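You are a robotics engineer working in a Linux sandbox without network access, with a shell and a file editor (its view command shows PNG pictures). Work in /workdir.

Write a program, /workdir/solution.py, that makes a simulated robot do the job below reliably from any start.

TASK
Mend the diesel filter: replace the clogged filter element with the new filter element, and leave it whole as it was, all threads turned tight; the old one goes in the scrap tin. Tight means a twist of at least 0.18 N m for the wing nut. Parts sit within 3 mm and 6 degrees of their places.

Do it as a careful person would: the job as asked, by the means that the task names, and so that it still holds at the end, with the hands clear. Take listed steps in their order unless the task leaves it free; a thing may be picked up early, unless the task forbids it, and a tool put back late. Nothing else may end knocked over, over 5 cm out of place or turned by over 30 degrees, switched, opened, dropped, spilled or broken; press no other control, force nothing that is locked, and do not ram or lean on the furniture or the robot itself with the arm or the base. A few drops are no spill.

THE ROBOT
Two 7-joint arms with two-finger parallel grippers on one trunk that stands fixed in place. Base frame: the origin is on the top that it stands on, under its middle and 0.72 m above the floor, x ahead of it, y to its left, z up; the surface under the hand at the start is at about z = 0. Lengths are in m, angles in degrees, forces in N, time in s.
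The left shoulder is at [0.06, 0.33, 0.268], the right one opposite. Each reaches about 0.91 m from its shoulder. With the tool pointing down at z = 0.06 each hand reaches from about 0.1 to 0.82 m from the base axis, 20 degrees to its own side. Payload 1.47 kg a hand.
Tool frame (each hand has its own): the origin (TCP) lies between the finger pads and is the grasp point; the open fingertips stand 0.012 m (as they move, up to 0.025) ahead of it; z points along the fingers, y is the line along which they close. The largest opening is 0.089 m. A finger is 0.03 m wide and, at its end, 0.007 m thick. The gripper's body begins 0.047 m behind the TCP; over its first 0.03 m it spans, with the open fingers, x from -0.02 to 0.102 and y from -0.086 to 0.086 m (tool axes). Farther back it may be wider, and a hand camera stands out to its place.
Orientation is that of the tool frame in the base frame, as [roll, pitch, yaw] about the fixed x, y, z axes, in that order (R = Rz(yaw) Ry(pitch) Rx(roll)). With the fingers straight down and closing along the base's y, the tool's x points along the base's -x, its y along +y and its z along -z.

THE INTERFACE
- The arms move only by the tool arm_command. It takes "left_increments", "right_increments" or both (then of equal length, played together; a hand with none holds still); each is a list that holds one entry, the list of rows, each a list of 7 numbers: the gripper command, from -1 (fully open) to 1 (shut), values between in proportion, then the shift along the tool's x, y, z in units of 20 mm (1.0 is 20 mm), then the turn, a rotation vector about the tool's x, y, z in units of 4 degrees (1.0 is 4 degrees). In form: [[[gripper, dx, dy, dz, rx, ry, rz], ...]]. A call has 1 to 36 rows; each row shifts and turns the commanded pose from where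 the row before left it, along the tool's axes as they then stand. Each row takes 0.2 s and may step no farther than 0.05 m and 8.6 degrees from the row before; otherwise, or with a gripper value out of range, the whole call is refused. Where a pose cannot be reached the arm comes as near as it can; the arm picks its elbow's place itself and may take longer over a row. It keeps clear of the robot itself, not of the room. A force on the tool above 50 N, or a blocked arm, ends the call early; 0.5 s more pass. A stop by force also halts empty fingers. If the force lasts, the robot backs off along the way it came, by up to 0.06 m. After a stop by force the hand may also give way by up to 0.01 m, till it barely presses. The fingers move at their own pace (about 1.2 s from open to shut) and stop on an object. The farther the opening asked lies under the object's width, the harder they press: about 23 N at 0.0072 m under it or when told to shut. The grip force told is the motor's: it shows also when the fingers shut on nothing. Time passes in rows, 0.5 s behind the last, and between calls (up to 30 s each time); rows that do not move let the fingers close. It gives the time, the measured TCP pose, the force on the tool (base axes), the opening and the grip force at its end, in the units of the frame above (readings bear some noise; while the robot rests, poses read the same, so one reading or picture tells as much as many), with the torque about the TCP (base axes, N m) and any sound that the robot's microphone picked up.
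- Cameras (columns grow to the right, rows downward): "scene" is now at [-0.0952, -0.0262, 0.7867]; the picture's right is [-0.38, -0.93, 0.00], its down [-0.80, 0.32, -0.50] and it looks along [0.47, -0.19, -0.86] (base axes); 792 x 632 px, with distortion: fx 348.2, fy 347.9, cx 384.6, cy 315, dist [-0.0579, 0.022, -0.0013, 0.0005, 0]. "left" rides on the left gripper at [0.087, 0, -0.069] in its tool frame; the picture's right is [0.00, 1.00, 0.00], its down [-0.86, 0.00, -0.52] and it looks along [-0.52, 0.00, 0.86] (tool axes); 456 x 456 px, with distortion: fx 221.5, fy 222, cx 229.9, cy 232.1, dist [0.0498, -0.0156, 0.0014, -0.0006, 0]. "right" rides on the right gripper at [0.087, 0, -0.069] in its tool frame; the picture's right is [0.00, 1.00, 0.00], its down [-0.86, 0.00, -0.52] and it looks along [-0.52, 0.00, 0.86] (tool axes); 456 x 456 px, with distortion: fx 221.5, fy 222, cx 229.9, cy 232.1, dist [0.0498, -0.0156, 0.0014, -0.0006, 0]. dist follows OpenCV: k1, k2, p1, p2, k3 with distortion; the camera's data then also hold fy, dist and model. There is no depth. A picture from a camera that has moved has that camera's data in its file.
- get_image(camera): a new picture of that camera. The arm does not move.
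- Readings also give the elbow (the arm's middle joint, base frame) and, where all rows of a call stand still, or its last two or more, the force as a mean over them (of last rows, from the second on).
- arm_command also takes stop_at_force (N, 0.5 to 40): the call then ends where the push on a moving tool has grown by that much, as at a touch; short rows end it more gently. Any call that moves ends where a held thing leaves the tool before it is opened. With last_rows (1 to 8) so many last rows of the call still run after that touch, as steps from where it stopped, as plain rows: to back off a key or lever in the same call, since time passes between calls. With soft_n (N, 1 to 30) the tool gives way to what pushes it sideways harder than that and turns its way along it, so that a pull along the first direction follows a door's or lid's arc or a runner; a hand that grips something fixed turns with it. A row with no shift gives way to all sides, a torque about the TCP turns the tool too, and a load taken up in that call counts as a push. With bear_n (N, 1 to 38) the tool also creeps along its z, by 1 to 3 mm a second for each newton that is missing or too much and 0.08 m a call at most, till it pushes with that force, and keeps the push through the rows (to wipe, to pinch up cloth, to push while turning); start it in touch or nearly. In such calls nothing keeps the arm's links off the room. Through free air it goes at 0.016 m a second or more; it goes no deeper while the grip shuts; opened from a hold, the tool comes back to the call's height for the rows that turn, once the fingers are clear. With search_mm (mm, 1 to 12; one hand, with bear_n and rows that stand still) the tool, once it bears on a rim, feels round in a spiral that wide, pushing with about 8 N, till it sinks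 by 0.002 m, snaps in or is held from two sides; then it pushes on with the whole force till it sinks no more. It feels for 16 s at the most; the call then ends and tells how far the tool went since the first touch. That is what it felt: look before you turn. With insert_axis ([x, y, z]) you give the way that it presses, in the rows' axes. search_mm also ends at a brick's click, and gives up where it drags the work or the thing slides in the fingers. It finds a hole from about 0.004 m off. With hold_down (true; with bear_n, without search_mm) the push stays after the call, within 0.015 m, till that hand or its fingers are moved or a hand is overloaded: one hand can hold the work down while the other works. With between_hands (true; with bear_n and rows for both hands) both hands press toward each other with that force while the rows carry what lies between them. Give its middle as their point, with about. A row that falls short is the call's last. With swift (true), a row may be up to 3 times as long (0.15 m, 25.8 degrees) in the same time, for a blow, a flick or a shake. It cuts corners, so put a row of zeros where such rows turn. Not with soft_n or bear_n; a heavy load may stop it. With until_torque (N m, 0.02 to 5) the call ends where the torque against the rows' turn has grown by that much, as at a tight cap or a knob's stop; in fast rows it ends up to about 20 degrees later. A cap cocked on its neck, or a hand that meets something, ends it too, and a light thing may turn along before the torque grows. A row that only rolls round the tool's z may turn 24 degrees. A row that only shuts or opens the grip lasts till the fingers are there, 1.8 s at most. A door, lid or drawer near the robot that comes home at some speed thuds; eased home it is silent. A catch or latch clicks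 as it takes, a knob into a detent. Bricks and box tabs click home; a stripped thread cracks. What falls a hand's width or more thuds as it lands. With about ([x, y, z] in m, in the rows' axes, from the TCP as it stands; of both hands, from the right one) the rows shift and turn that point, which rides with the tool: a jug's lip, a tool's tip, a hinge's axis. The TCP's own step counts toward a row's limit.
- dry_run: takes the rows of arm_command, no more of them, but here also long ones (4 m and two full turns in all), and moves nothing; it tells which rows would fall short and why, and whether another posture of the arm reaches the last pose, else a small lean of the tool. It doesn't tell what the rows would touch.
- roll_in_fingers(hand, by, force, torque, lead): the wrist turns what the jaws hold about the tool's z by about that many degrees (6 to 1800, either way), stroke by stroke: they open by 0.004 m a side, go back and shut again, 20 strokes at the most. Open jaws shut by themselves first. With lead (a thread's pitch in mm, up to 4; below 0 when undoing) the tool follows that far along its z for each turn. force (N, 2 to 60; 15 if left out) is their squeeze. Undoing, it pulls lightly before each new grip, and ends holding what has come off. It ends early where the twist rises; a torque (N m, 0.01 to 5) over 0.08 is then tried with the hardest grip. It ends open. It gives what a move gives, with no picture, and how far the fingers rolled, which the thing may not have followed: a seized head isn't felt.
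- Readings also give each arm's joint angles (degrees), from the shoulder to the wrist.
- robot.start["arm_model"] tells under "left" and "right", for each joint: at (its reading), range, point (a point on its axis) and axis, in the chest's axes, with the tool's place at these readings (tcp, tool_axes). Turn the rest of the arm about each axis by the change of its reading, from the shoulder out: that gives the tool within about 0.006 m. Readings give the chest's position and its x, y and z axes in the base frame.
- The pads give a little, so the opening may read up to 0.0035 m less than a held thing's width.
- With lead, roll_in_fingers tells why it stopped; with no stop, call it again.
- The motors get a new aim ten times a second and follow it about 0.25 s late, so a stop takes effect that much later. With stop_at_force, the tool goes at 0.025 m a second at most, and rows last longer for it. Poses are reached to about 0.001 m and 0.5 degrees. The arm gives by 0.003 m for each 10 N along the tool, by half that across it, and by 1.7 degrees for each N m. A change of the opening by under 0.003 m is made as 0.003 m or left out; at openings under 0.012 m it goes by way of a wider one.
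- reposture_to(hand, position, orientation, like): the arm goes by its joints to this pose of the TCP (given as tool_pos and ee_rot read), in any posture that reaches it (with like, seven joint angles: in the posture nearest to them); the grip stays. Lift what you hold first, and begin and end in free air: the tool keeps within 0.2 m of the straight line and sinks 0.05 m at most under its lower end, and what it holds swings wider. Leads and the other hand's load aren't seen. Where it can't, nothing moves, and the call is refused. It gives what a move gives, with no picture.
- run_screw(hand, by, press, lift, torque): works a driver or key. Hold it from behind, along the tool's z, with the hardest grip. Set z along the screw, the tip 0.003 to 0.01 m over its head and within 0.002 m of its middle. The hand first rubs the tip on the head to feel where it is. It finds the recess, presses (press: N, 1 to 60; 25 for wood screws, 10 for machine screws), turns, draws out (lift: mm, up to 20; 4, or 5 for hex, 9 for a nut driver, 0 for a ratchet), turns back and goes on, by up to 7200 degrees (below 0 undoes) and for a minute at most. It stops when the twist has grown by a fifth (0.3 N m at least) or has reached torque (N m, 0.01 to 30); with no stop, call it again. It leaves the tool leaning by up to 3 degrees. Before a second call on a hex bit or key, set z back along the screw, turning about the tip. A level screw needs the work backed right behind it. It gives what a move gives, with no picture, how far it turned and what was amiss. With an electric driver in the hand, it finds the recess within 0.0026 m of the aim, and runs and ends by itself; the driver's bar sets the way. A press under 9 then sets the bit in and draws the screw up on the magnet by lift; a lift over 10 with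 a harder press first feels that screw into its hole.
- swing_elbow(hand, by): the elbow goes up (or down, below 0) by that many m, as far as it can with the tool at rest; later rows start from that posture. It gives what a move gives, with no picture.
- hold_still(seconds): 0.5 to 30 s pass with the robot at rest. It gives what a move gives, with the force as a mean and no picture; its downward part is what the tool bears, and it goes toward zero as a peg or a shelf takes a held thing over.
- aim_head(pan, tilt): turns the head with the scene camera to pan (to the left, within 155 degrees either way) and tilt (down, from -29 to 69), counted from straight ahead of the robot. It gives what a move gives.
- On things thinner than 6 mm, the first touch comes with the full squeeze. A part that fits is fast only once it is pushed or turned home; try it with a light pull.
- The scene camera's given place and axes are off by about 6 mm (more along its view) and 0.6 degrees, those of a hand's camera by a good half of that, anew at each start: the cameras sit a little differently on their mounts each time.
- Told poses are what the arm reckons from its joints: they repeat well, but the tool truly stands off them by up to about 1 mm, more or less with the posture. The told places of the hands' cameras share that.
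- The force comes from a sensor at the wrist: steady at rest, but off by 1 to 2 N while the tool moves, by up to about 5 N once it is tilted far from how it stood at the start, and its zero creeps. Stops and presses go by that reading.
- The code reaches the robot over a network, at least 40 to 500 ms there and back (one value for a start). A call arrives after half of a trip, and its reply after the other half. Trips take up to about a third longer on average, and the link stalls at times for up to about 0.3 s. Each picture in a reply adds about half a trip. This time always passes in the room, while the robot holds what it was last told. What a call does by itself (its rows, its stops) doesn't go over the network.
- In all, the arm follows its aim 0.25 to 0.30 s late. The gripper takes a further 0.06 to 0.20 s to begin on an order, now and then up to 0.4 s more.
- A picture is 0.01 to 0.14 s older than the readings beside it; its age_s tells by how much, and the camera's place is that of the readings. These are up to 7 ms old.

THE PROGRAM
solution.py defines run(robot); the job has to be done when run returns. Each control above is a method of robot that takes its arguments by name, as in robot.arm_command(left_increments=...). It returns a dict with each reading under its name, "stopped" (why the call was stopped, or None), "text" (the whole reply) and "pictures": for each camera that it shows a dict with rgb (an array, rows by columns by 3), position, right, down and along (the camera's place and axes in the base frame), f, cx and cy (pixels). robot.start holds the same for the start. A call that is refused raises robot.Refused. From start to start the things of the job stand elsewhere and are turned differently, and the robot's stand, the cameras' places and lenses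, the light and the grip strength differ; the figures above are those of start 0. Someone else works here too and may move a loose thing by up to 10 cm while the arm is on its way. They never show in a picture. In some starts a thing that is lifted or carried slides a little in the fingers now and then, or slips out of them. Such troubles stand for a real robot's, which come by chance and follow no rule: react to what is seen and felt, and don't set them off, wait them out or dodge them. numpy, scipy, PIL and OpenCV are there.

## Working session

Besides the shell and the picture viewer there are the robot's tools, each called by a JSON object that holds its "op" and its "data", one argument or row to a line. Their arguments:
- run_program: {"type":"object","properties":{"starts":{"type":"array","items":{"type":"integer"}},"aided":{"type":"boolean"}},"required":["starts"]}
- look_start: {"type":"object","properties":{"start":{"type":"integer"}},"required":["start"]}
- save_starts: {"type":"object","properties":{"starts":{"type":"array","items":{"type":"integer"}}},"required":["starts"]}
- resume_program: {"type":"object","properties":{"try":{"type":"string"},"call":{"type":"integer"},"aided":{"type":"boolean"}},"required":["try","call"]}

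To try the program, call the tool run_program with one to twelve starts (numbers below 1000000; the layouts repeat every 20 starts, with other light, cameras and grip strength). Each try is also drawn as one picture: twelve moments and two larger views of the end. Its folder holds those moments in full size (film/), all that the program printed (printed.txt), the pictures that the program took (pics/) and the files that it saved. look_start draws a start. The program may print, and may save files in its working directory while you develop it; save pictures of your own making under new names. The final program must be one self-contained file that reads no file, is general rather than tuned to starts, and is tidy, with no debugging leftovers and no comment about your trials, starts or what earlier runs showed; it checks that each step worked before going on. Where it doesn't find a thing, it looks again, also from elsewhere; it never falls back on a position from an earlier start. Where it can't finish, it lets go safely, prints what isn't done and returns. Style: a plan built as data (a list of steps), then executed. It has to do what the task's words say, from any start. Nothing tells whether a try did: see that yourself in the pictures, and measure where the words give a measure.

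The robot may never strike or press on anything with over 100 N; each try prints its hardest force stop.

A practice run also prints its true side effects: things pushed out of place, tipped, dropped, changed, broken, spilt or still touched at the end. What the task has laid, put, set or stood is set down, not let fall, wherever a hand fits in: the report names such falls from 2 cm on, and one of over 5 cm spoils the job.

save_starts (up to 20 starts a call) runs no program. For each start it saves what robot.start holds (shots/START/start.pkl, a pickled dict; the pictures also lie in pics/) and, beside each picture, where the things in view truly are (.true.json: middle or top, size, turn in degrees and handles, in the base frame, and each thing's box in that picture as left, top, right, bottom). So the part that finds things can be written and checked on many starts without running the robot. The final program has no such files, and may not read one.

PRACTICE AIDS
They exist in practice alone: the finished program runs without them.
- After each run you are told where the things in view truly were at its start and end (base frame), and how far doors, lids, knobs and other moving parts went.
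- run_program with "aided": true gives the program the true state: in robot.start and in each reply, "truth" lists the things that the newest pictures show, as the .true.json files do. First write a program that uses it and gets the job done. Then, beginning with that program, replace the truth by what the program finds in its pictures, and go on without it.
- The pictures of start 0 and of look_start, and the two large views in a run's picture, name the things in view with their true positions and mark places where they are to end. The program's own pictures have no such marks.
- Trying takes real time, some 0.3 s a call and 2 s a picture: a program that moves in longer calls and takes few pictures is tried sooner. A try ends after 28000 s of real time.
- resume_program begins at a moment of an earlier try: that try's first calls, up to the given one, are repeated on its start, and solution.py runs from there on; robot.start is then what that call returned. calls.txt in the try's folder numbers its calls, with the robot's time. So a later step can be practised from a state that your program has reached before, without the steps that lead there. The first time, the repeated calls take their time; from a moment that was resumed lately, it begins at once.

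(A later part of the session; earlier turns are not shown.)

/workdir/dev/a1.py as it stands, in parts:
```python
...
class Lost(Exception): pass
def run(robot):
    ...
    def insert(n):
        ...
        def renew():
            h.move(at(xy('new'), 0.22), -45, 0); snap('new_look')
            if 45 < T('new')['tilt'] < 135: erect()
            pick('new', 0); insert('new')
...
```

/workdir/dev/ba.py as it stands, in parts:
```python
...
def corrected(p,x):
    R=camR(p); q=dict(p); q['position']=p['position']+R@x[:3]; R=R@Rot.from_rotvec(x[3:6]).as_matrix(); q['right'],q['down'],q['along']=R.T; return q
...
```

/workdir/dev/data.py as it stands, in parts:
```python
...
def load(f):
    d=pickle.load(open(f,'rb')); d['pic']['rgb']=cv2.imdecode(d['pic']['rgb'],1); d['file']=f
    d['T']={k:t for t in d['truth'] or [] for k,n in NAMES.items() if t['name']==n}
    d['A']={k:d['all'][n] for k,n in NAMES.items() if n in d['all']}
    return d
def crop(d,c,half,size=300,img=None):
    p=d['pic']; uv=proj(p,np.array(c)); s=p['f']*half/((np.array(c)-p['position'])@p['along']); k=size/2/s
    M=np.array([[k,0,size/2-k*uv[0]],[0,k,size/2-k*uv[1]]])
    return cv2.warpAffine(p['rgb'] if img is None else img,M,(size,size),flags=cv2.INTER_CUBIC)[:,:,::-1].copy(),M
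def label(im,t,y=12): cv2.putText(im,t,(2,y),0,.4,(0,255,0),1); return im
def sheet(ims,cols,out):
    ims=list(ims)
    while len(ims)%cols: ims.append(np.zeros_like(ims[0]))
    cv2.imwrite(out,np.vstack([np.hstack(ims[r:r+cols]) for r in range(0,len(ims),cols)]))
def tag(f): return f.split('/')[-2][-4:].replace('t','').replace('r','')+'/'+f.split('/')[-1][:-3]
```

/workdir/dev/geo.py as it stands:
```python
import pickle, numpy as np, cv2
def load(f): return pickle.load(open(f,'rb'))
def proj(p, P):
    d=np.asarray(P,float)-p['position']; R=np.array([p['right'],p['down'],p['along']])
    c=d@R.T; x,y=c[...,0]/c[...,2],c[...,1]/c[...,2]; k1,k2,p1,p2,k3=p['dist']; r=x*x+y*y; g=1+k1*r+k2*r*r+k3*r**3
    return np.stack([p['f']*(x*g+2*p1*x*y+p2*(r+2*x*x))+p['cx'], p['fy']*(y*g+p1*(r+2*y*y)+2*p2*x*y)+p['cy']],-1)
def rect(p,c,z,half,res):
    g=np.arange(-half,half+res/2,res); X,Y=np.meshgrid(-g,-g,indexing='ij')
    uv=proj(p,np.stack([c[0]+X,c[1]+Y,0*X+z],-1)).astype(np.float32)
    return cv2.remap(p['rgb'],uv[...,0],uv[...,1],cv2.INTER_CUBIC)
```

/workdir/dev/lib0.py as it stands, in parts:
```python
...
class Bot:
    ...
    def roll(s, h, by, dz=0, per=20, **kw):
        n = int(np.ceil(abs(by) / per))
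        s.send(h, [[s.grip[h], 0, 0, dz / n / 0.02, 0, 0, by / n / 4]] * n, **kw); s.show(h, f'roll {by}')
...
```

View /tmp/m.png

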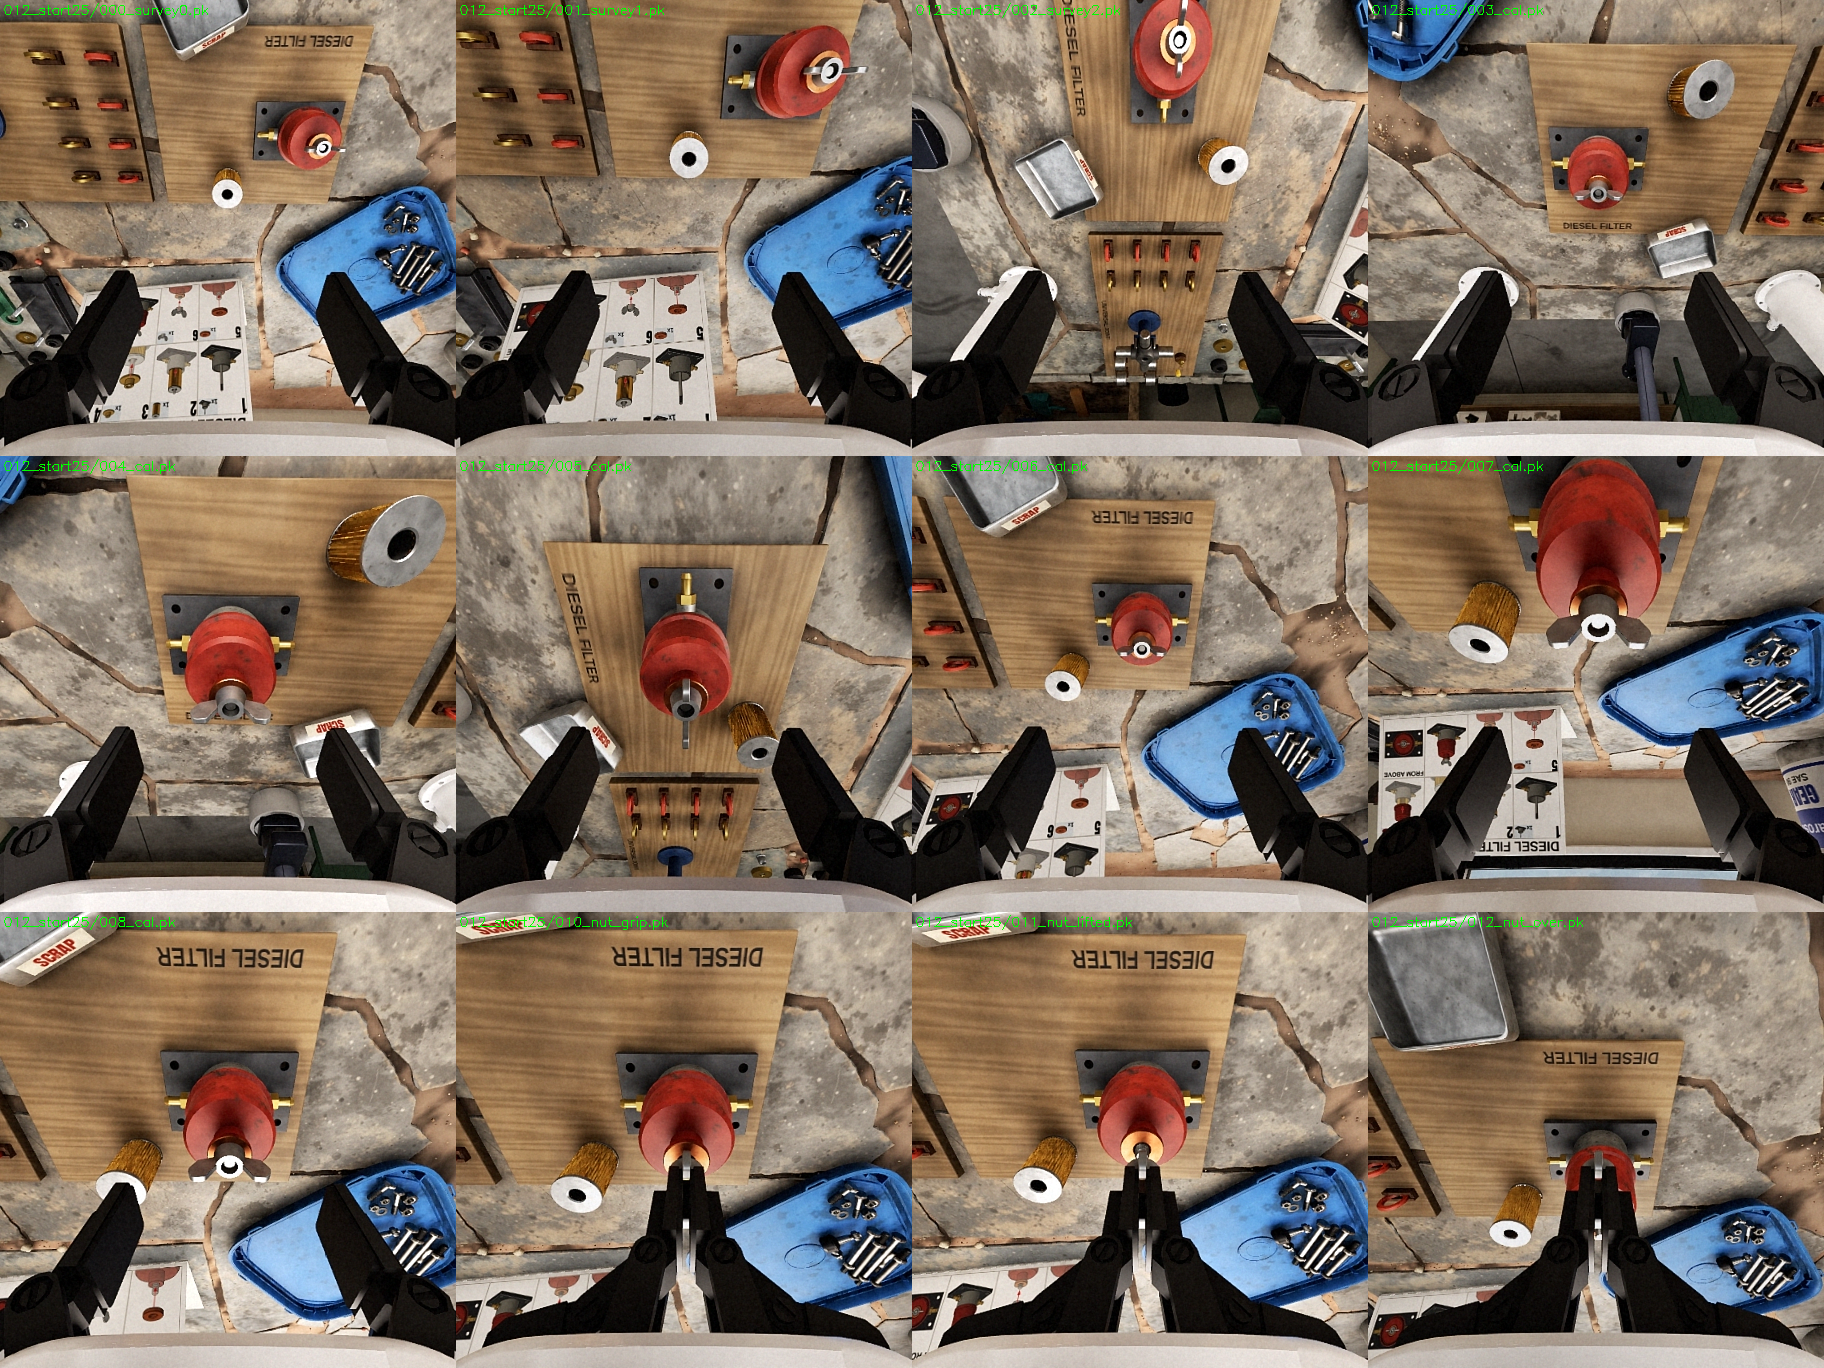

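```bash
cd /workdir; cat > /tmp/v1.py <<'E'
import sys; sys.path.insert(0,'/workdir/dev')
from data import *
from ba import corrected
BA=pickle.load(open('/workdir/dev/ba.pkl','rb'))
ims=[]
def add(f,n,half):
    f=glob.glob('/workdir/runs/'+f)[0]; d=load(f); d['pic']=corrected(d['pic'],BA[f.split('/')[-2]])
    im,M=crop(d,d['A'][n]['centre'],half,450); ims.append(label(im,tag(f)))
add('012_start25/*_nut_hover.pk','nut',.035)
add('012_start25/*_nut_high.pk','nut',.035)
add('012_start25/*_nut_around.pk','nut',.035)
add('012_start25/*_nut_pre.pk','nut',.05)
add('012_start25/074*','washer',.03)
add('012_start25/075*','washer',.03)
add('012_start25/076*','washer',.03)
add('012_start25/079*','washer',.05)
add('012_start25/058*','plate',.035)
add('012_start25/059*','plate',.035)
add('012_start25/060*','plate',.035)
add('012_start25/063*','plate',.05)
add('012_start25/066*','cover',.06)
add('012_start25/067*','cover',.06)
add('012_start25/068*','cover',.06)
add('012_start25/071*','cover',.06)
sheet(ims,4,'/tmp/m.png')
E
python3 /tmp/v1.py
```

```text
(no output)
```

View /tmp/m.png

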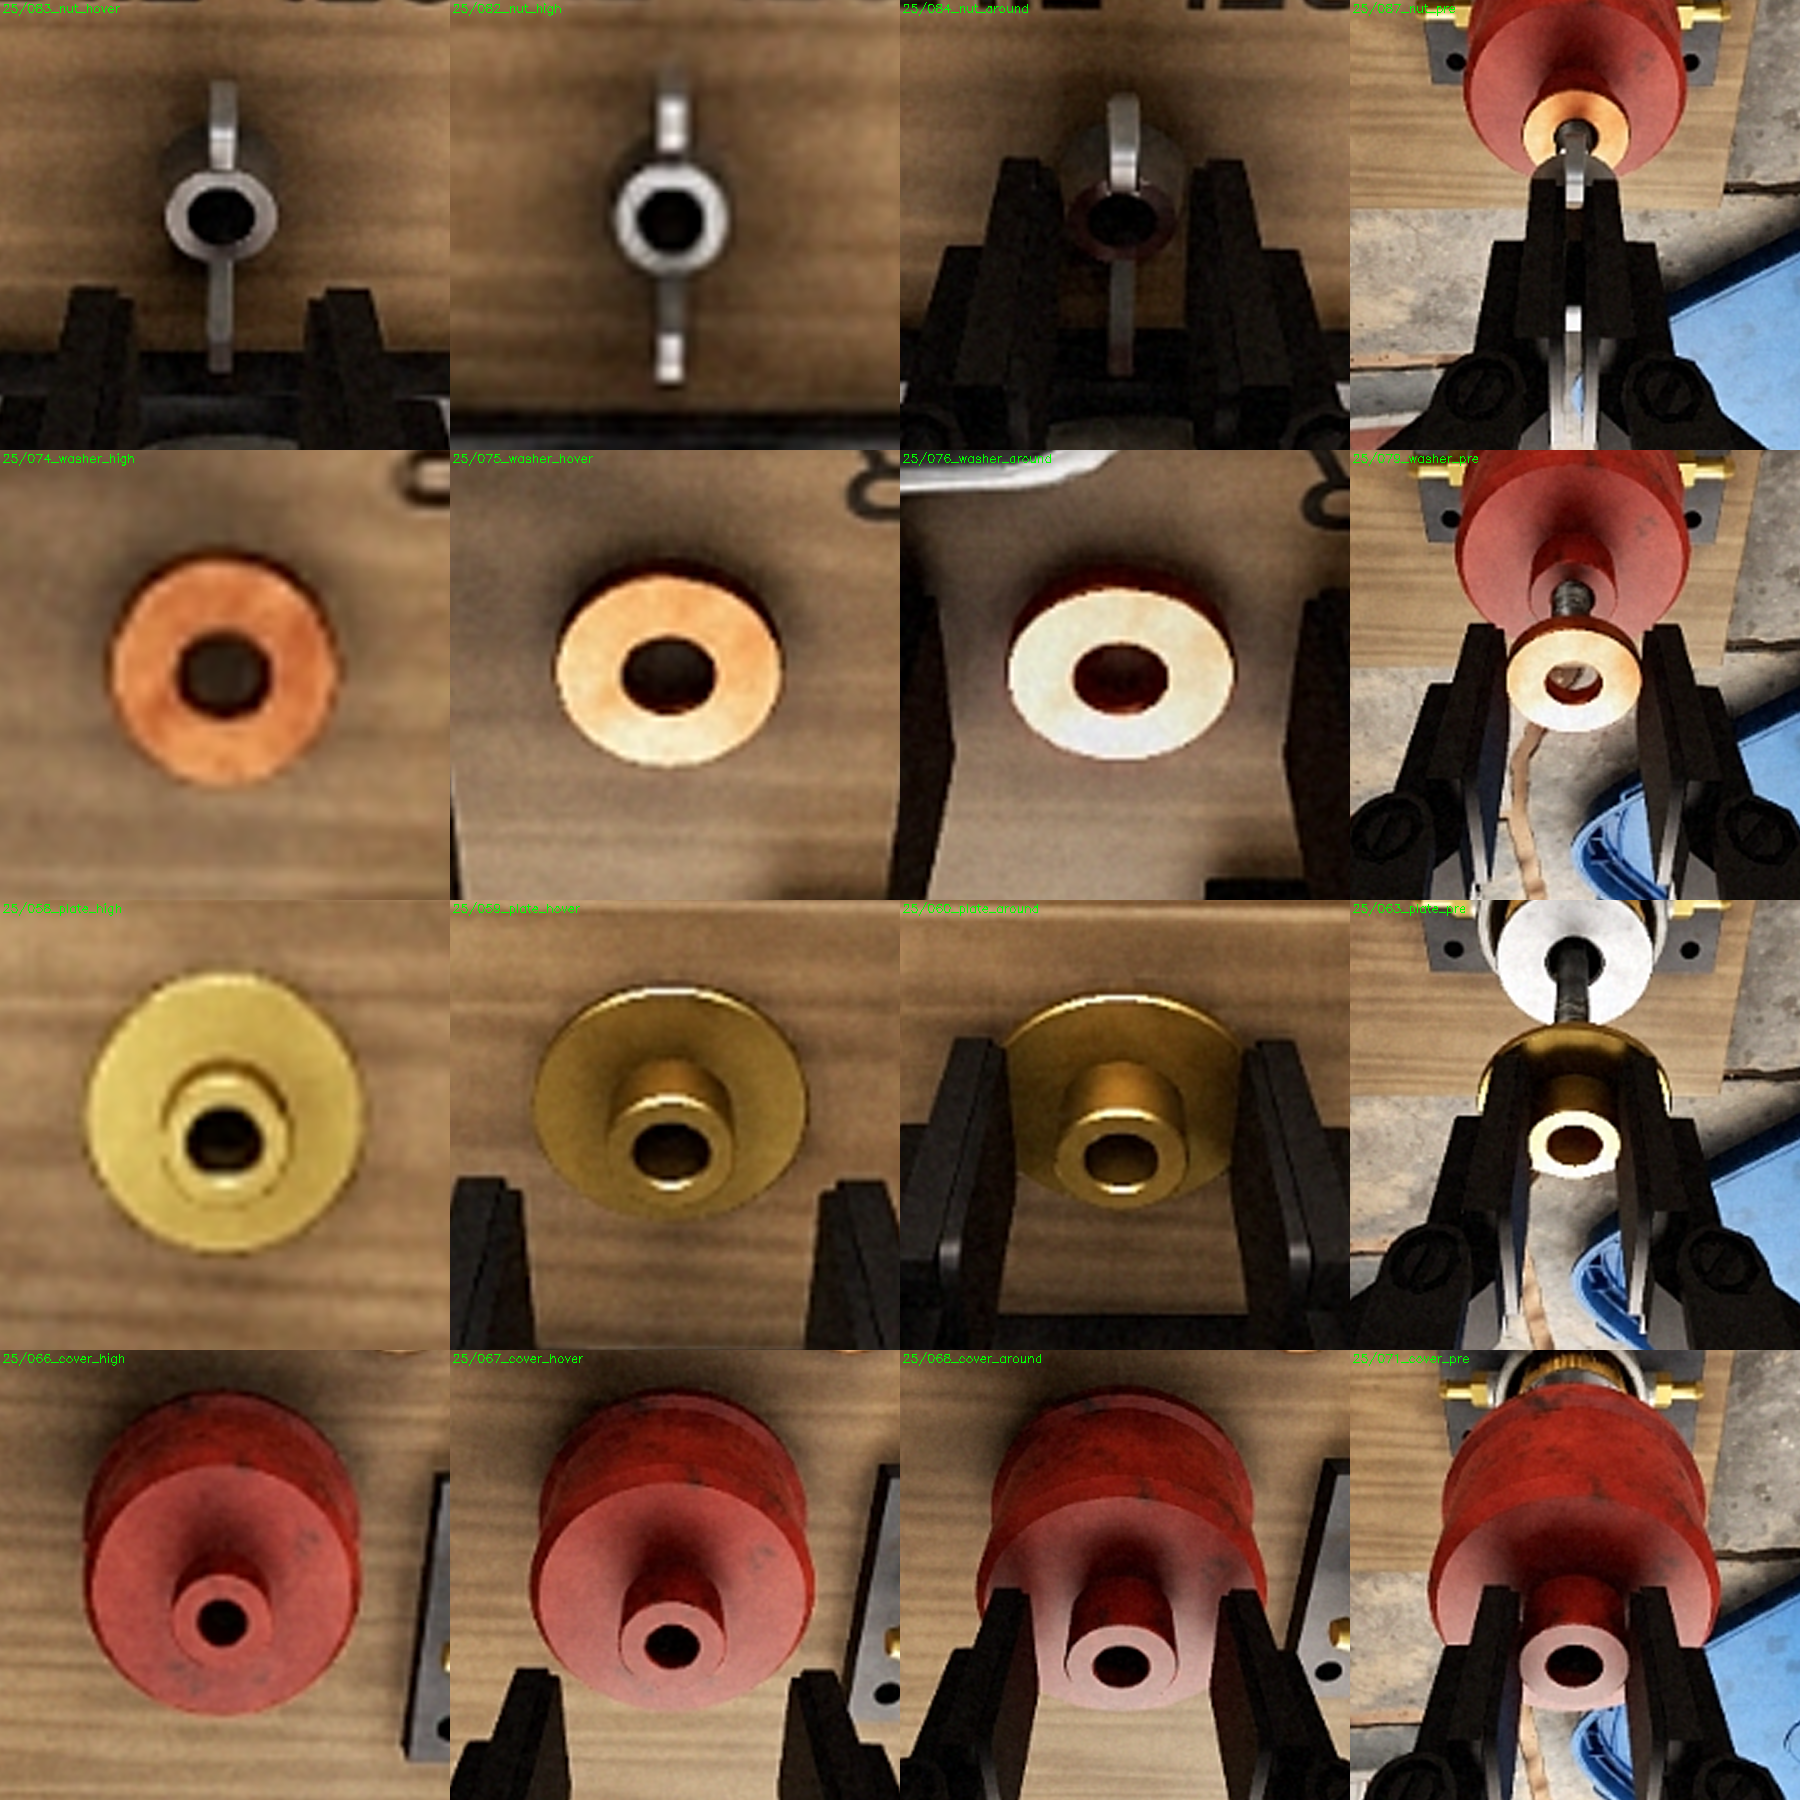

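```bash
cd /workdir; cat > /tmp/v2.py <<'E'
import sys; sys.path.insert(0,'/workdir/dev')
from data import *
from ba import corrected
BA=pickle.load(open('/workdir/dev/ba.pkl','rb'))
ims=[]
for f in sorted(glob.glob('/workdir/runs/013*/*_odd_near.pk')):
    d=load(f); d['pic']=corrected(d['pic'],BA[f.split('/')[-2]]); n=f.split('/')[-1].split('_')[1]
    t=d['A'][n]
    if t['tilt']<8 or (t['tilt']>172 and n in('old','new','washer')): continue
    im,M=crop(d,t['centre'],dict(nut=.035,washer=.035,plate=.04).get(n,.065),300); ims.append(label(label(im,tag(f)),f"{t['tilt']} {t['centre']}",26))
print(len(ims))
sheet(ims[:30],6,'/tmp/m.png')
d=load(glob.glob('/workdir/runs/012_start25/090*')[0]); print(d['A']['body']); print(d['A']['nut']); print(d['A']['tin']); print(d['A']['cover']); print(d['A']['plate']); print(d['A']['new'])
E
python3 /tmp/v2.py
```

```text
22
{'name': 'filter body', 'centre': [0.35, 0.091, 0.084], 'size': [0.14, 0.09, 0.138], 'yaw': -91.0, 'tilt': 0, 'foot_top_z': [0.015, 0.153]}
{'name': 'wing nut', 'centre': [0.35, 0.091, 0.157], 'size': [0.049, 0.021, 0.024], 'yaw': -107.0, 'tilt': 0, 'foot_top_z': [0.145, 0.169]}
{'name': 'scrap tin', 'centre': [0.167, -0.048, 0.025], 'size': [0.11, 0.1, 0.035], 'yaw': 93.0, 'tilt': 9, 'foot_top_z': [0.0, 0.051]}
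{'name': 'filter cover', 'centre': [0.35, 0.091, 0.106], 'size': [0.08, 0.08, 0.069], 'yaw': -91.0, 'tilt': 0, 'foot_top_z': [0.071, 0.14]}
{'name': 'pressure plate', 'centre': [0.351, 0.091, 0.112], 'size': [0.044, 0.042, 0.014], 'yaw': -90.0, 'tilt': 0, 'foot_top_z': [0.105, 0.119]}
{'name': 'new filter element', 'centre': [0.35, 0.092, 0.07], 'size': [0.052, 0.052, 0.07], 'yaw': 174.0, 'tilt': 0, 'foot_top_z': [0.035, 0.105]}
```

View /tmp/m.png

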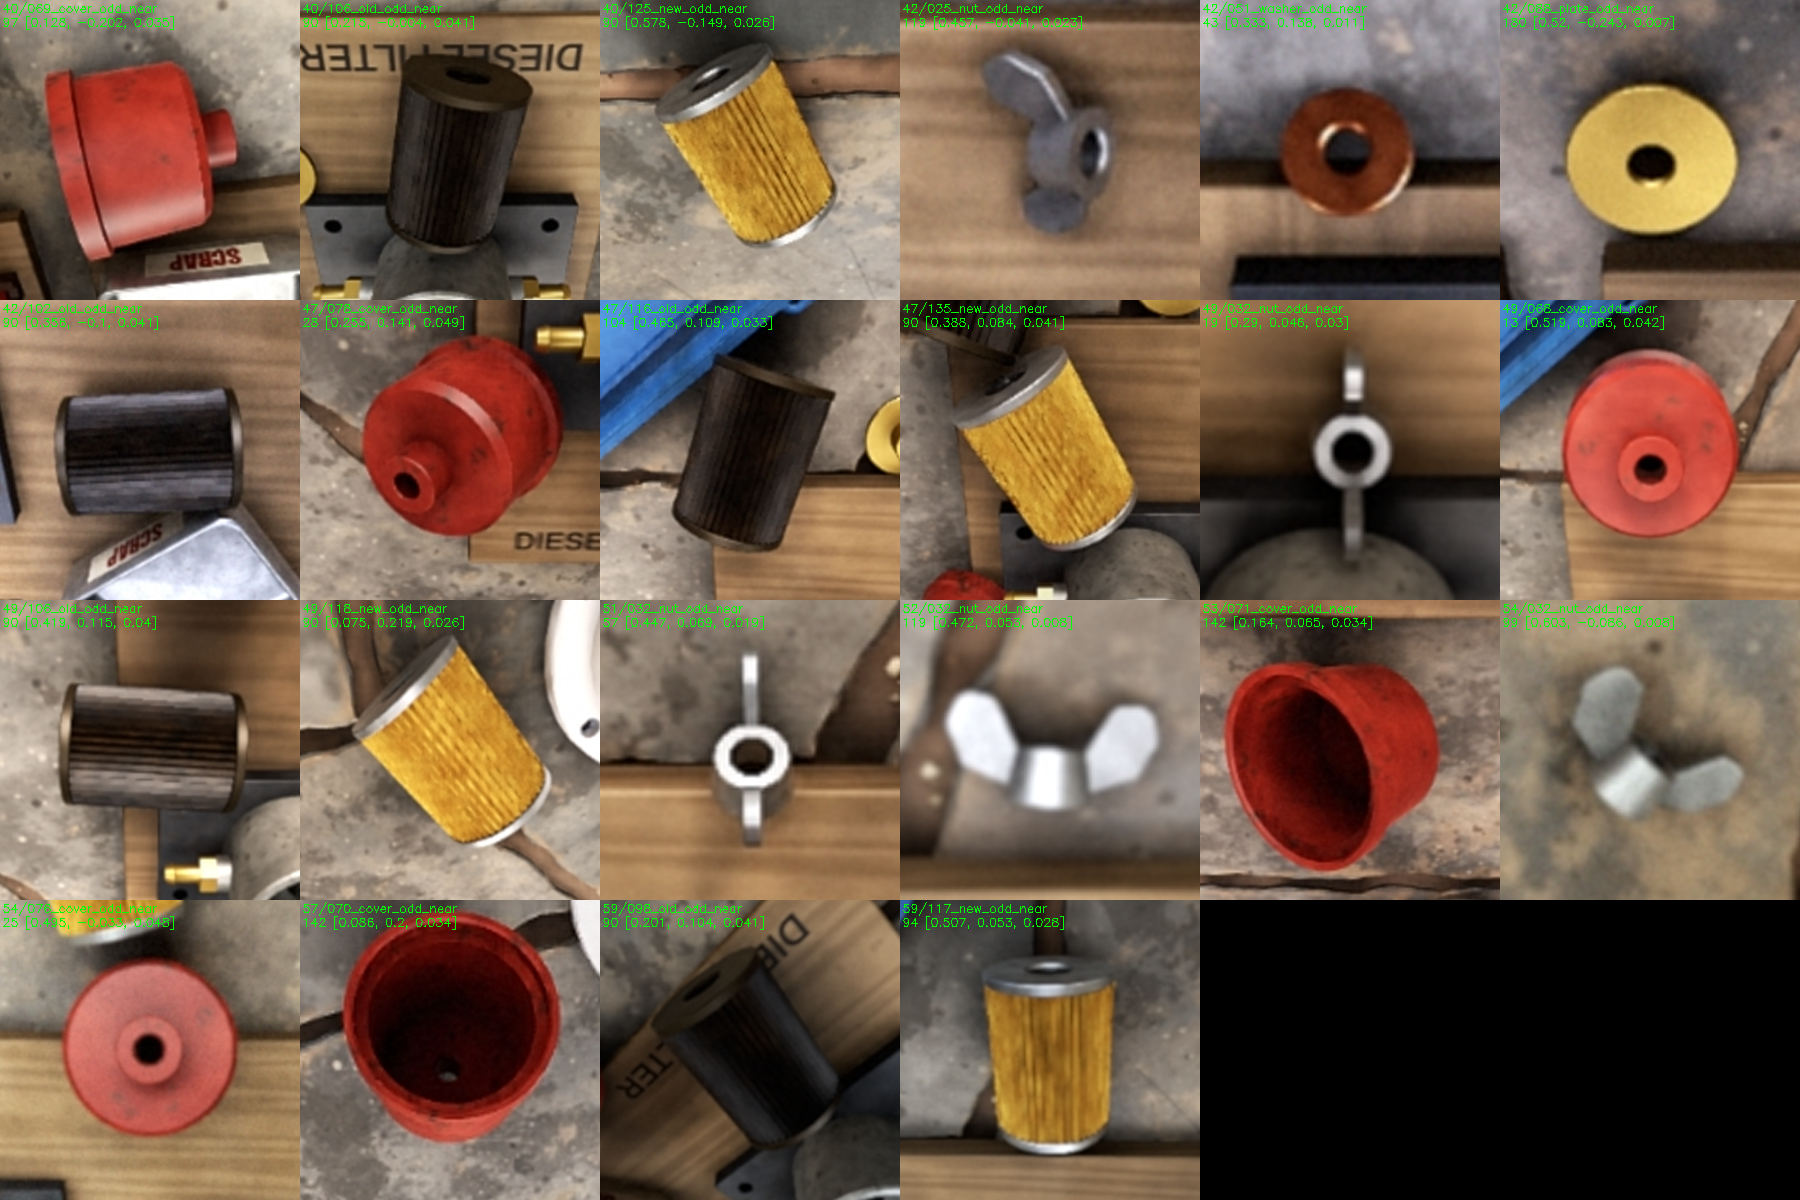

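```bash
mkdir -p /workdir/src; cd /workdir; cat > src/10_geometry.py <<'E'
from dataclasses import dataclass
from functools import cached_property

import cv2
import numpy as np
from scipy.spatial.transform import Rotation

MM = 0.001
UP = np.array([0.0, 0.0, 1.0])


# ---------------------------------------------------------------- geometry

def turn(axis, degrees):
    return Rotation.from_euler(axis, degrees, degrees=True).as_matrix()


def at(point, z):
    """The point moved to the height z."""
    return np.array([point[0], point[1], z], float)


def length(vectors):
    return np.sqrt(np.sum(np.square(vectors), axis=-1))


def unit(vectors):
    return vectors / np.maximum(length(vectors), 1e-12)[..., None]


def heading(vector):
    return float(np.degrees(np.arctan2(vector[1], vector[0])))


def lattice(*axes):
    return np.stack(np.meshgrid(*axes, indexing='ij'), -1).reshape(-1, len(axes))


class Pose:
    """A frame: its origin and its axes (as columns) in the frame above it."""

    def __init__(self, origin=(0, 0, 0), axes=np.eye(3)):
        self.origin, self.axes = np.array(origin, float), np.array(axes, float)

    def outward(self, points):
        return points @ self.axes.T + self.origin

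    def inward(self, points):
        return (points - self.origin) @ self.axes

    def __matmul__(self, other):
        return Pose(self.outward(other.origin), self.axes @ other.axes)

    def inverse(self):
        return Pose(-self.origin @ self.axes, self.axes.T)

    def nudged(self, step):
        """Shifted by step[:3] and turned about its origin by the rotation vector step[3:]."""
        return Pose(self.origin + step[:3], Rotation.from_rotvec(step[3:]).as_matrix() @ self.axes)

    @property
    def tilt(self):
        return float(np.degrees(np.arccos(np.clip(self.axes[2, 2], -1, 1))))


# ---------------------------------------------------------------- shapes

class Piece:
    """A solid made from an outline (mm, counter-clockwise, across and up).

    The outline is swept round the z axis, or round a rectangular core of the given half
    sides. With a thickness it is a flat blade in the xz plane instead, mirrored in x.
    """
    CELL = 0.25 * MM
    RIM = 0.02

    def __init__(self, outline, core=(0, 0), thickness=0, place=Pose()):
        self.outline, self.core = np.array(outline, float) * MM, np.array(core, float) * MM
        self.thickness, self.place = thickness * MM, place
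        self.corner = np.array([-self.RIM, self.outline[:, 1].min() - self.RIM])
        cells = np.ceil((self.outline.max(0) + self.RIM - self.corner) / self.CELL).astype(int)
        solid = np.zeros(cells[::-1], np.uint8)
        for side in (1, -1):
            cv2.fillPoly(solid, [np.rint((self.outline * [side, 1] - self.corner) / self.CELL).astype(np.int32)], 1)
        outside, inside = (cv2.distanceTransform(m, cv2.DIST_L2, 5) for m in (1 - solid, solid))
        self.chart = (outside - np.maximum(inside - 1, 0)).T * self.CELL

    def distance(self, points):
        """Signed distance from the surface."""
        p = self.place.inward(points)
        x, y = np.abs(p[..., 0]), np.abs(p[..., 1])
        across = x if self.thickness else np.hypot(np.maximum(x - self.core[0], 0), np.maximum(y - self.core[1], 0))
        i, j = (across - self.corner[0]) / self.CELL, (p[..., 2] - self.corner[1]) / self.CELL
        ic, jc = np.minimum(i, self.chart.shape[0] - 1), np.clip(j, 0, self.chart.shape[1] - 1)
        distance = self.chart[(ic + 0.5).astype(int), (jc + 0.5).astype(int)] + np.hypot(i - ic, j - jc) * self.CELL
        return np.maximum(distance, y - self.thickness / 2) if self.thickness else distance

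    def sides(self):
        return zip(self.outline, np.roll(self.outline, -1, 0))

    def ring(self, radius, z, spacing):
        count = 4 * int(np.clip(np.ceil(1.6 * radius / spacing), 1 if self.core.any() else 3, 16))
        angles = (np.arange(count) + 0.5) * 2 * np.pi / count
        rays = np.c_[np.cos(angles), np.sin(angles)]
        corners = np.c_[radius * rays + np.sign(rays) * self.core, np.full(count, z)]
        return [(a, b) for a, b in zip(corners, np.roll(corners, -1, 0))]

    def creases(self, spacing):
        """The sharp edges, as pairs of end points."""
        if self.thickness:
            return [(np.array([m * a[0], y, a[1]]), np.array([m * b[0], y, b[1]])) for a, b in self.sides()
                    for m in (1, -1) for y in (self.thickness / 2, -self.thickness / 2)]
        return [line for radius, z in self.outline if radius > 0 for line in self.ring(radius, z, spacing)]

    def contours(self, eye):
        """The lines along which the swept faces turn away from the eye, as pairs of end points."""
        if self.thickness or self.core.any():
            return []
        eye, lines = self.place.inward(eye), []
        for (r0, z0), (r1, z1) in self.sides():
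            if z1 - z0 > 2.5 * MM:
                cosine = (r0 + (r1 - r0) * (eye[2] - z0) / (z1 - z0)) / max(np.hypot(eye[0], eye[1]), 1e-9)
                for angle in np.arctan2(eye[1], eye[0]) + np.arccos(cosine) * np.array([1, -1]) if abs(cosine) < 1 else ():
                    ray = np.array([np.cos(angle), np.sin(angle), 0])
                    lines.append((r0 * ray + z0 * UP, r1 * ray + z1 * UP))
        return lines

    def strokes(self, lines, spacing):
        """Cuts lines into short strokes: their middles and their spans."""
        middles, spans = [np.zeros((0, 3))], [np.zeros((0, 3))]
        for a, b in lines:
            count = max(1, round(length(b - a) / spacing))
            middles.append(a + np.outer((np.arange(count) + 0.5) / count, b - a))
            spans.append(np.tile((b - a) / count, (count, 1)))
        return self.place.outward(np.vstack(middles)), np.vstack(spans) @ self.place.axes.T
E
cat > /tmp/v3.py <<'E'
import sys; sys.path.insert(0,'/workdir/dev')
from data import *
from ba import corrected
BA=pickle.load(open('/workdir/dev/ba.pkl','rb'))
ims=[]
def add(f,n,half,dz=0):
    f=glob.glob('/workdir/runs/'+f)[0]; d=load(f); d['pic']=corrected(d['pic'],BA[f.split('/')[-2]])
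    im,M=crop(d,np.array(d['A'][n]['centre'])+[0,0,dz],half,600); ims.append(label(im,tag(f)))
add('012_start25/005*','body',.11)
add('012_start25/039*','body',.09)
add('012_start25/055*','body',.11)
add('013_start42/103*','body',.09)
add('013_start42/104*','body',.09)
add('012_start25/057*','body',.09)
add('012_start25/040*','tin',.09)
add('012_start38/*_tin.pk','tin',.09)
add('012_start25/051*','new',.05)
sheet(ims,3,'/tmp/m.png')
E
python3 /tmp/v3.py
```

```text
(no output)
```

View /tmp/m.png

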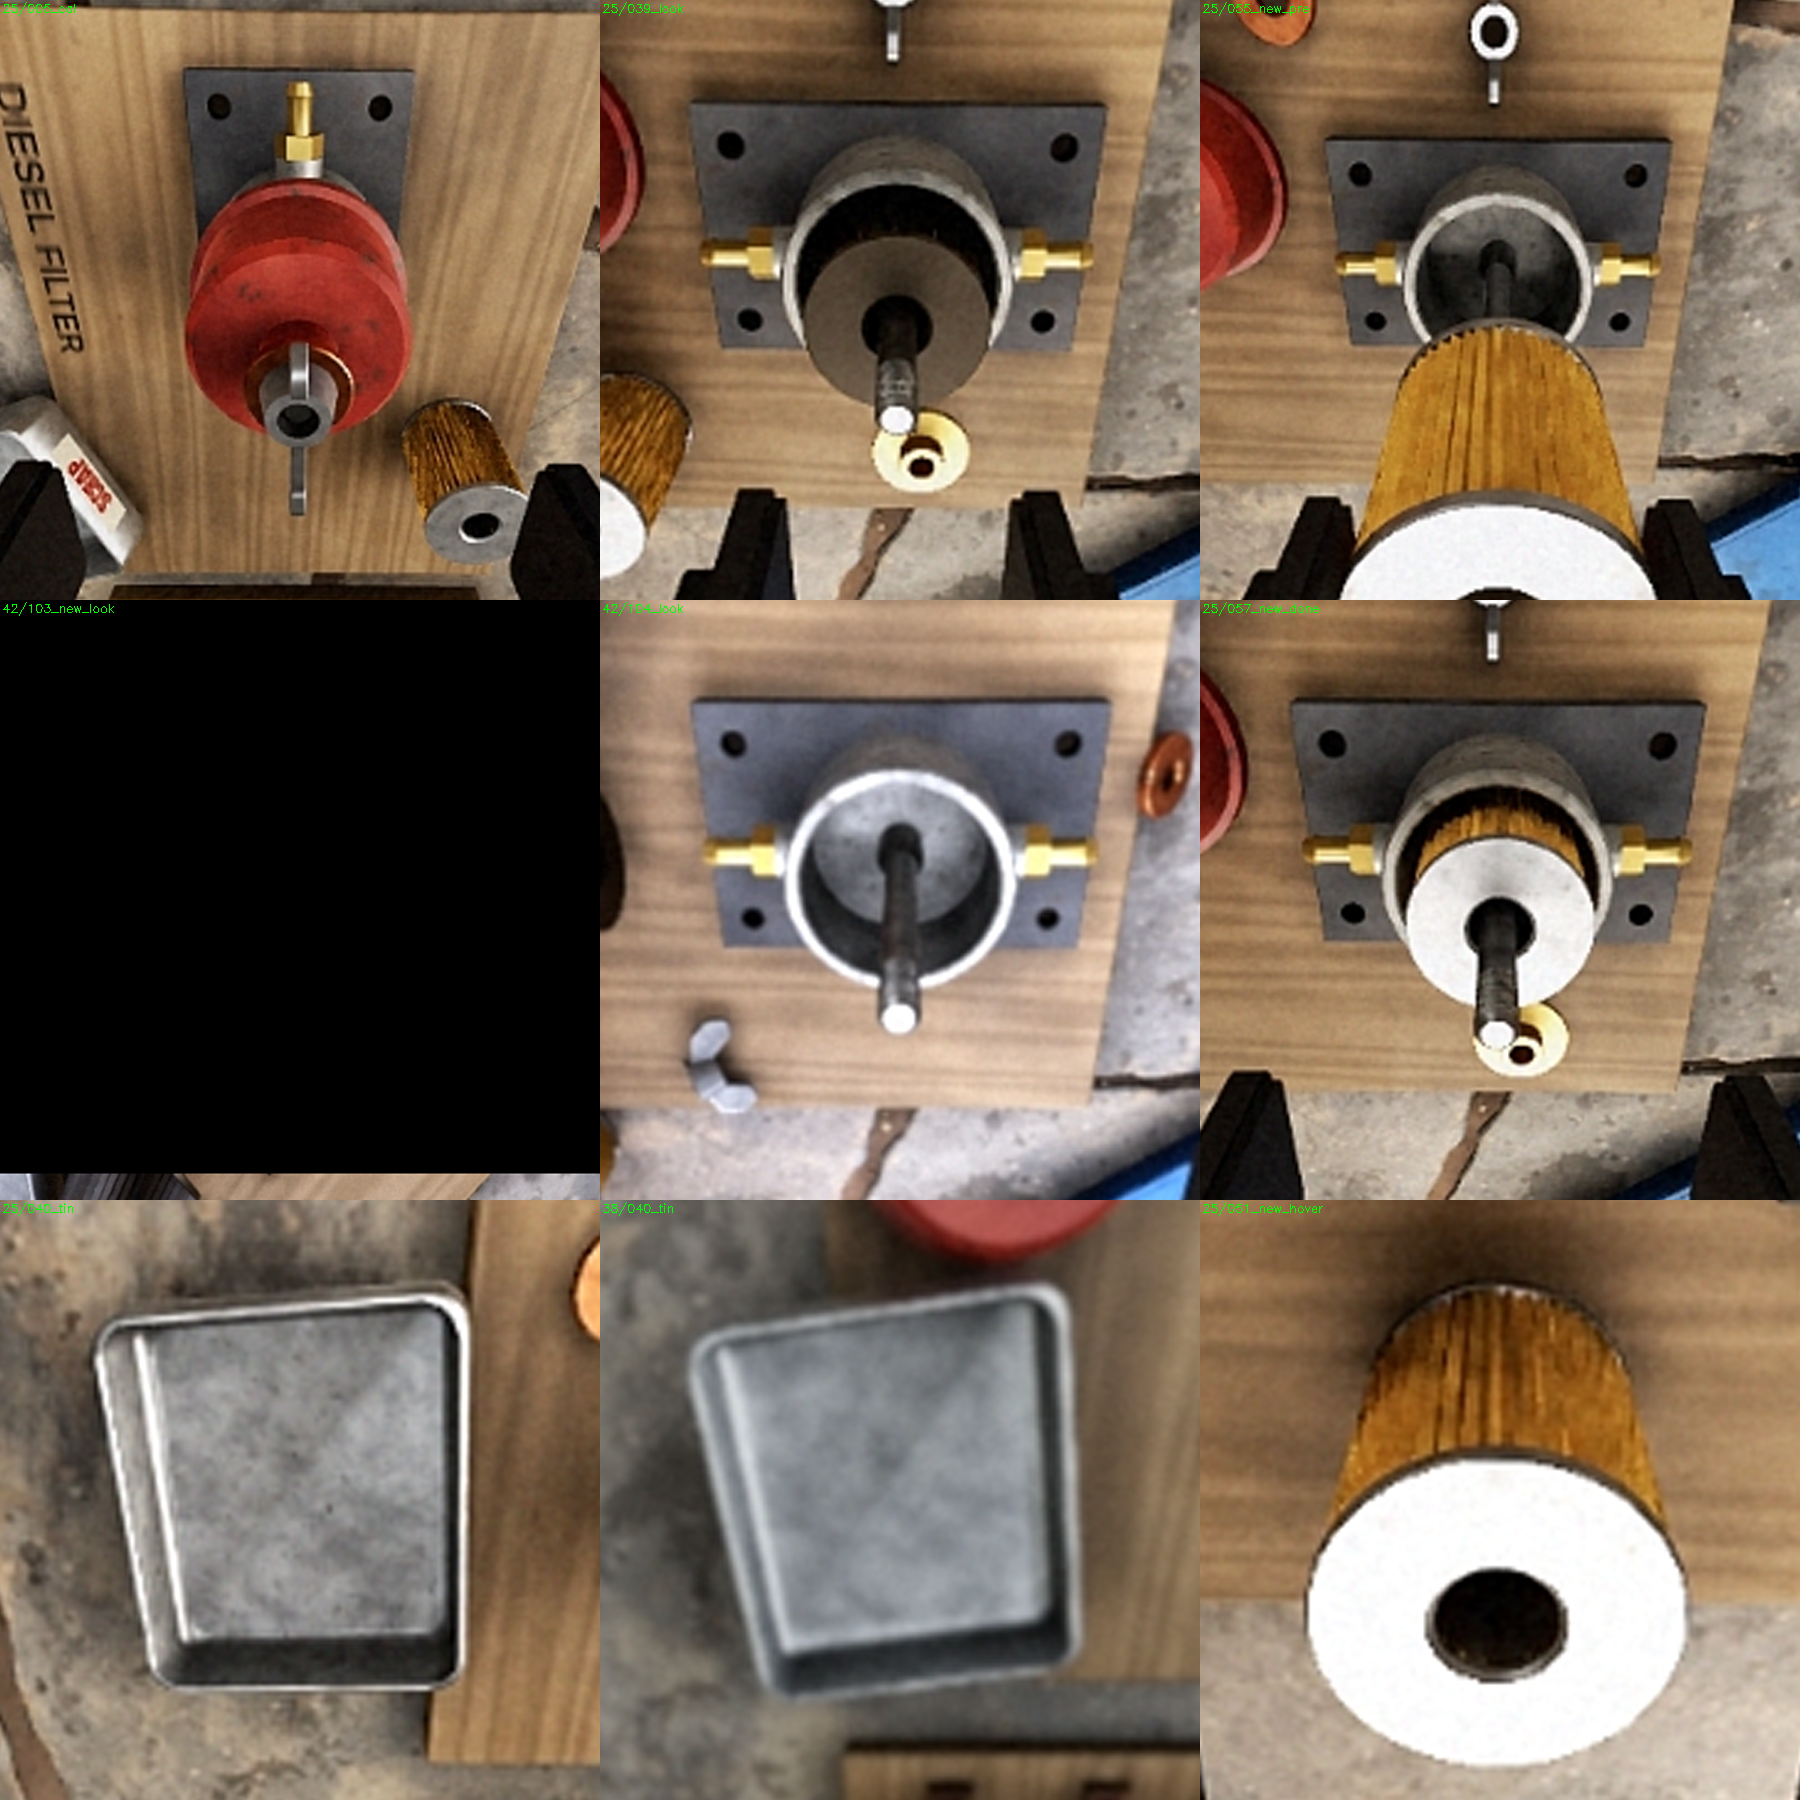

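```bash
cd /workdir; cat > /tmp/v4.py <<'E'
import sys; sys.path.insert(0,'/workdir/dev')
from data import *
from ba import corrected
BA=pickle.load(open('/workdir/dev/ba.pkl','rb'))
def acc(n,pats,rmax,z0,z1,res,lim=60):
    fs=[f for p in pats for f in sorted(glob.glob('/workdir/runs/01[023]*/*'+p+'*.pk'))]
    rng=np.random.default_rng(0); rng.shuffle(fs)
    r=np.arange(2,rmax,res)*1e-3; z=np.arange(z0,z1,res)*1e-3; th=np.arange(48)*2*np.pi/48
    A=np.zeros((len(z),len(r))); k=0
    for f in fs:
        d=load(f); p=corrected(d['pic'],BA[f.split('/')[-2]])
        if n not in d['T'] or d['T'][n]['tilt']>1: continue
        t=d['T'][n]; c=np.array(t['centre']); c[2]=t['foot_top_z'][0]
        lab=cv2.cvtColor(p['rgb'].astype(np.float32)/255,cv2.COLOR_RGB2Lab); gx=cv2.Scharr(lab,-1,1,0)/32; gy=cv2.Scharr(lab,-1,0,1)/32
        J=((gx*gx-gy*gy).sum(-1)+2j*(gx*gy).sum(-1)); J=J/(abs(J)+4)**.75
        Z,R,T=np.meshgrid(z,r,th,indexing='ij'); P=np.stack([R*np.cos(T),R*np.sin(T),Z],-1)+c
        uv=proj(p,P); tt=np.roll(uv,-1,2)-np.roll(uv,1,2); nn=(tt[...,1]-1j*tt[...,0]); nn=(nn/abs(nn))**2
        u=uv.reshape(len(z),-1,2).astype(np.float32); v=cv2.remap(np.dstack([J.real,J.imag]).astype(np.float32),u[...,0],u[...,1],cv2.INTER_LINEAR).reshape(*Z.shape,2)
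        A+=(v[...,0]*nn.real+v[...,1]*nn.imag).mean(-1); k+=1
        if k>=lim: break
    A/=k; s=min(880/A.shape[0],560/A.shape[1]); im=cv2.resize(np.clip(A[::-1]/A.max(),0,1)**.8*255,None,fx=s,fy=s,interpolation=cv2.INTER_CUBIC).clip(0,255).astype(np.uint8); im=cv2.applyColorMap(im,cv2.COLORMAP_TURBO)
    out=np.zeros((900,600,3),np.uint8); out[:im.shape[0],30:30+im.shape[1]]=im
    for zz in range(0,z1,5): y=int((len(z)-(zz-z0)/res-.5)*s); cv2.putText(out,str(zz),(2,y+4),0,.4,(255,255,255),1); out[y,30:30+im.shape[1]:4]=255
    for rr in range(5,rmax,5): x=30+int(((rr-2)/res+.5)*s); cv2.putText(out,str(rr),(x-5,im.shape[0]+14),0,.4,(255,255,255),1); out[:im.shape[0]:4,x]=255
    from scipy.ndimage import maximum_filter
    pk=np.argwhere((A==maximum_filter(A,(7,5)))&(A>.15*A.max()))
    print(n,k,sorted([(round(r[j]*1e3,1),round(z[i]*1e3,1),round(A[i,j],2)) for i,j in pk],key=lambda x:-x[2])[:12])
    return label(out,n)
np.set_printoptions(legacy='1.25')
ims=[acc('cover',['cover_hover','cover_high','cal','cover_put'],45,-4,74,.4,50),acc('plate',['plate_hover','plate_high','plate_put','plate_around'],26,-4,19,.2),acc('nut',['nut_hover','nut_high','cal'],15,-4,18,.2),
 acc('washer',['washer_hover','washer_high','washer_around'],18,-4,9,.2),acc('new',['new_hover','new_high','new_look'],30,-4,75,.4,40),acc('body',['look','new_done','old_over','new_pre'],42,0,143,.6,60)]
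sheet(ims,3,'/tmp/m.png')
E
time python3 /tmp/v4.py
```

```text
cover 50 [(35.2, 48.8, 1.99), (32.4, 53.6, 1.86), (40.4, 2.0, 1.55), (14.8, 73.6, 1.45), (10.0, 73.6, 1.29), (38.8, 18.8, 1.07), (6.0, 68.4, 0.93), (41.6, 32.4, 0.92), (10.0, 64.8, 0.9), (11.2, 68.0, 0.9), (42.8, 20.8, 0.87), (44.4, 28.8, 0.8)]
plate 60 [(5.6, 14.0, 3.45), (21.8, 2.8, 2.85), (8.0, 10.4, 2.0), (9.6, 13.4, 1.46), (10.6, 6.0, 1.34), (8.6, -4.0, 0.64)]
nut 60 [(5.2, 11.8, 3.36), (8.6, 11.8, 2.96), (7.4, 9.4, 2.54), (7.0, 14.8, 2.2), (3.4, 8.6, 1.84), (10.2, -0.4, 1.44), (14.8, -1.4, 1.28)]
washer 60 [(14.8, 4.8, 3.11), (6.0, 4.6, 2.84)]
new 40 [(9.2, 69.2, 4.52), (26.0, 69.2, 3.5), (22.4, 53.6, 1.19), (26.8, 18.8, 1.09), (20.0, 44.0, 1.03), (16.8, 50.0, 0.79), (8.4, 5.2, 0.7), (27.2, 46.8, 0.69)]
body 60 [(3.2, 138.0, 2.25), (31.4, 61.8, 1.69), (35.6, 61.8, 1.36), (33.2, 70.8, 1.24), (34.4, 54.0, 1.21), (26.0, 88.2, 0.93), (36.2, 39.0, 0.81), (32.6, 109.2, 0.79), (39.8, 45.0, 0.78), (36.8, 26.4, 0.74), (39.2, 51.6, 0.72), (22.4, 94.8, 0.72)]
real	1m9.152s
user	1m8.404s
sys	0m1.845s
```

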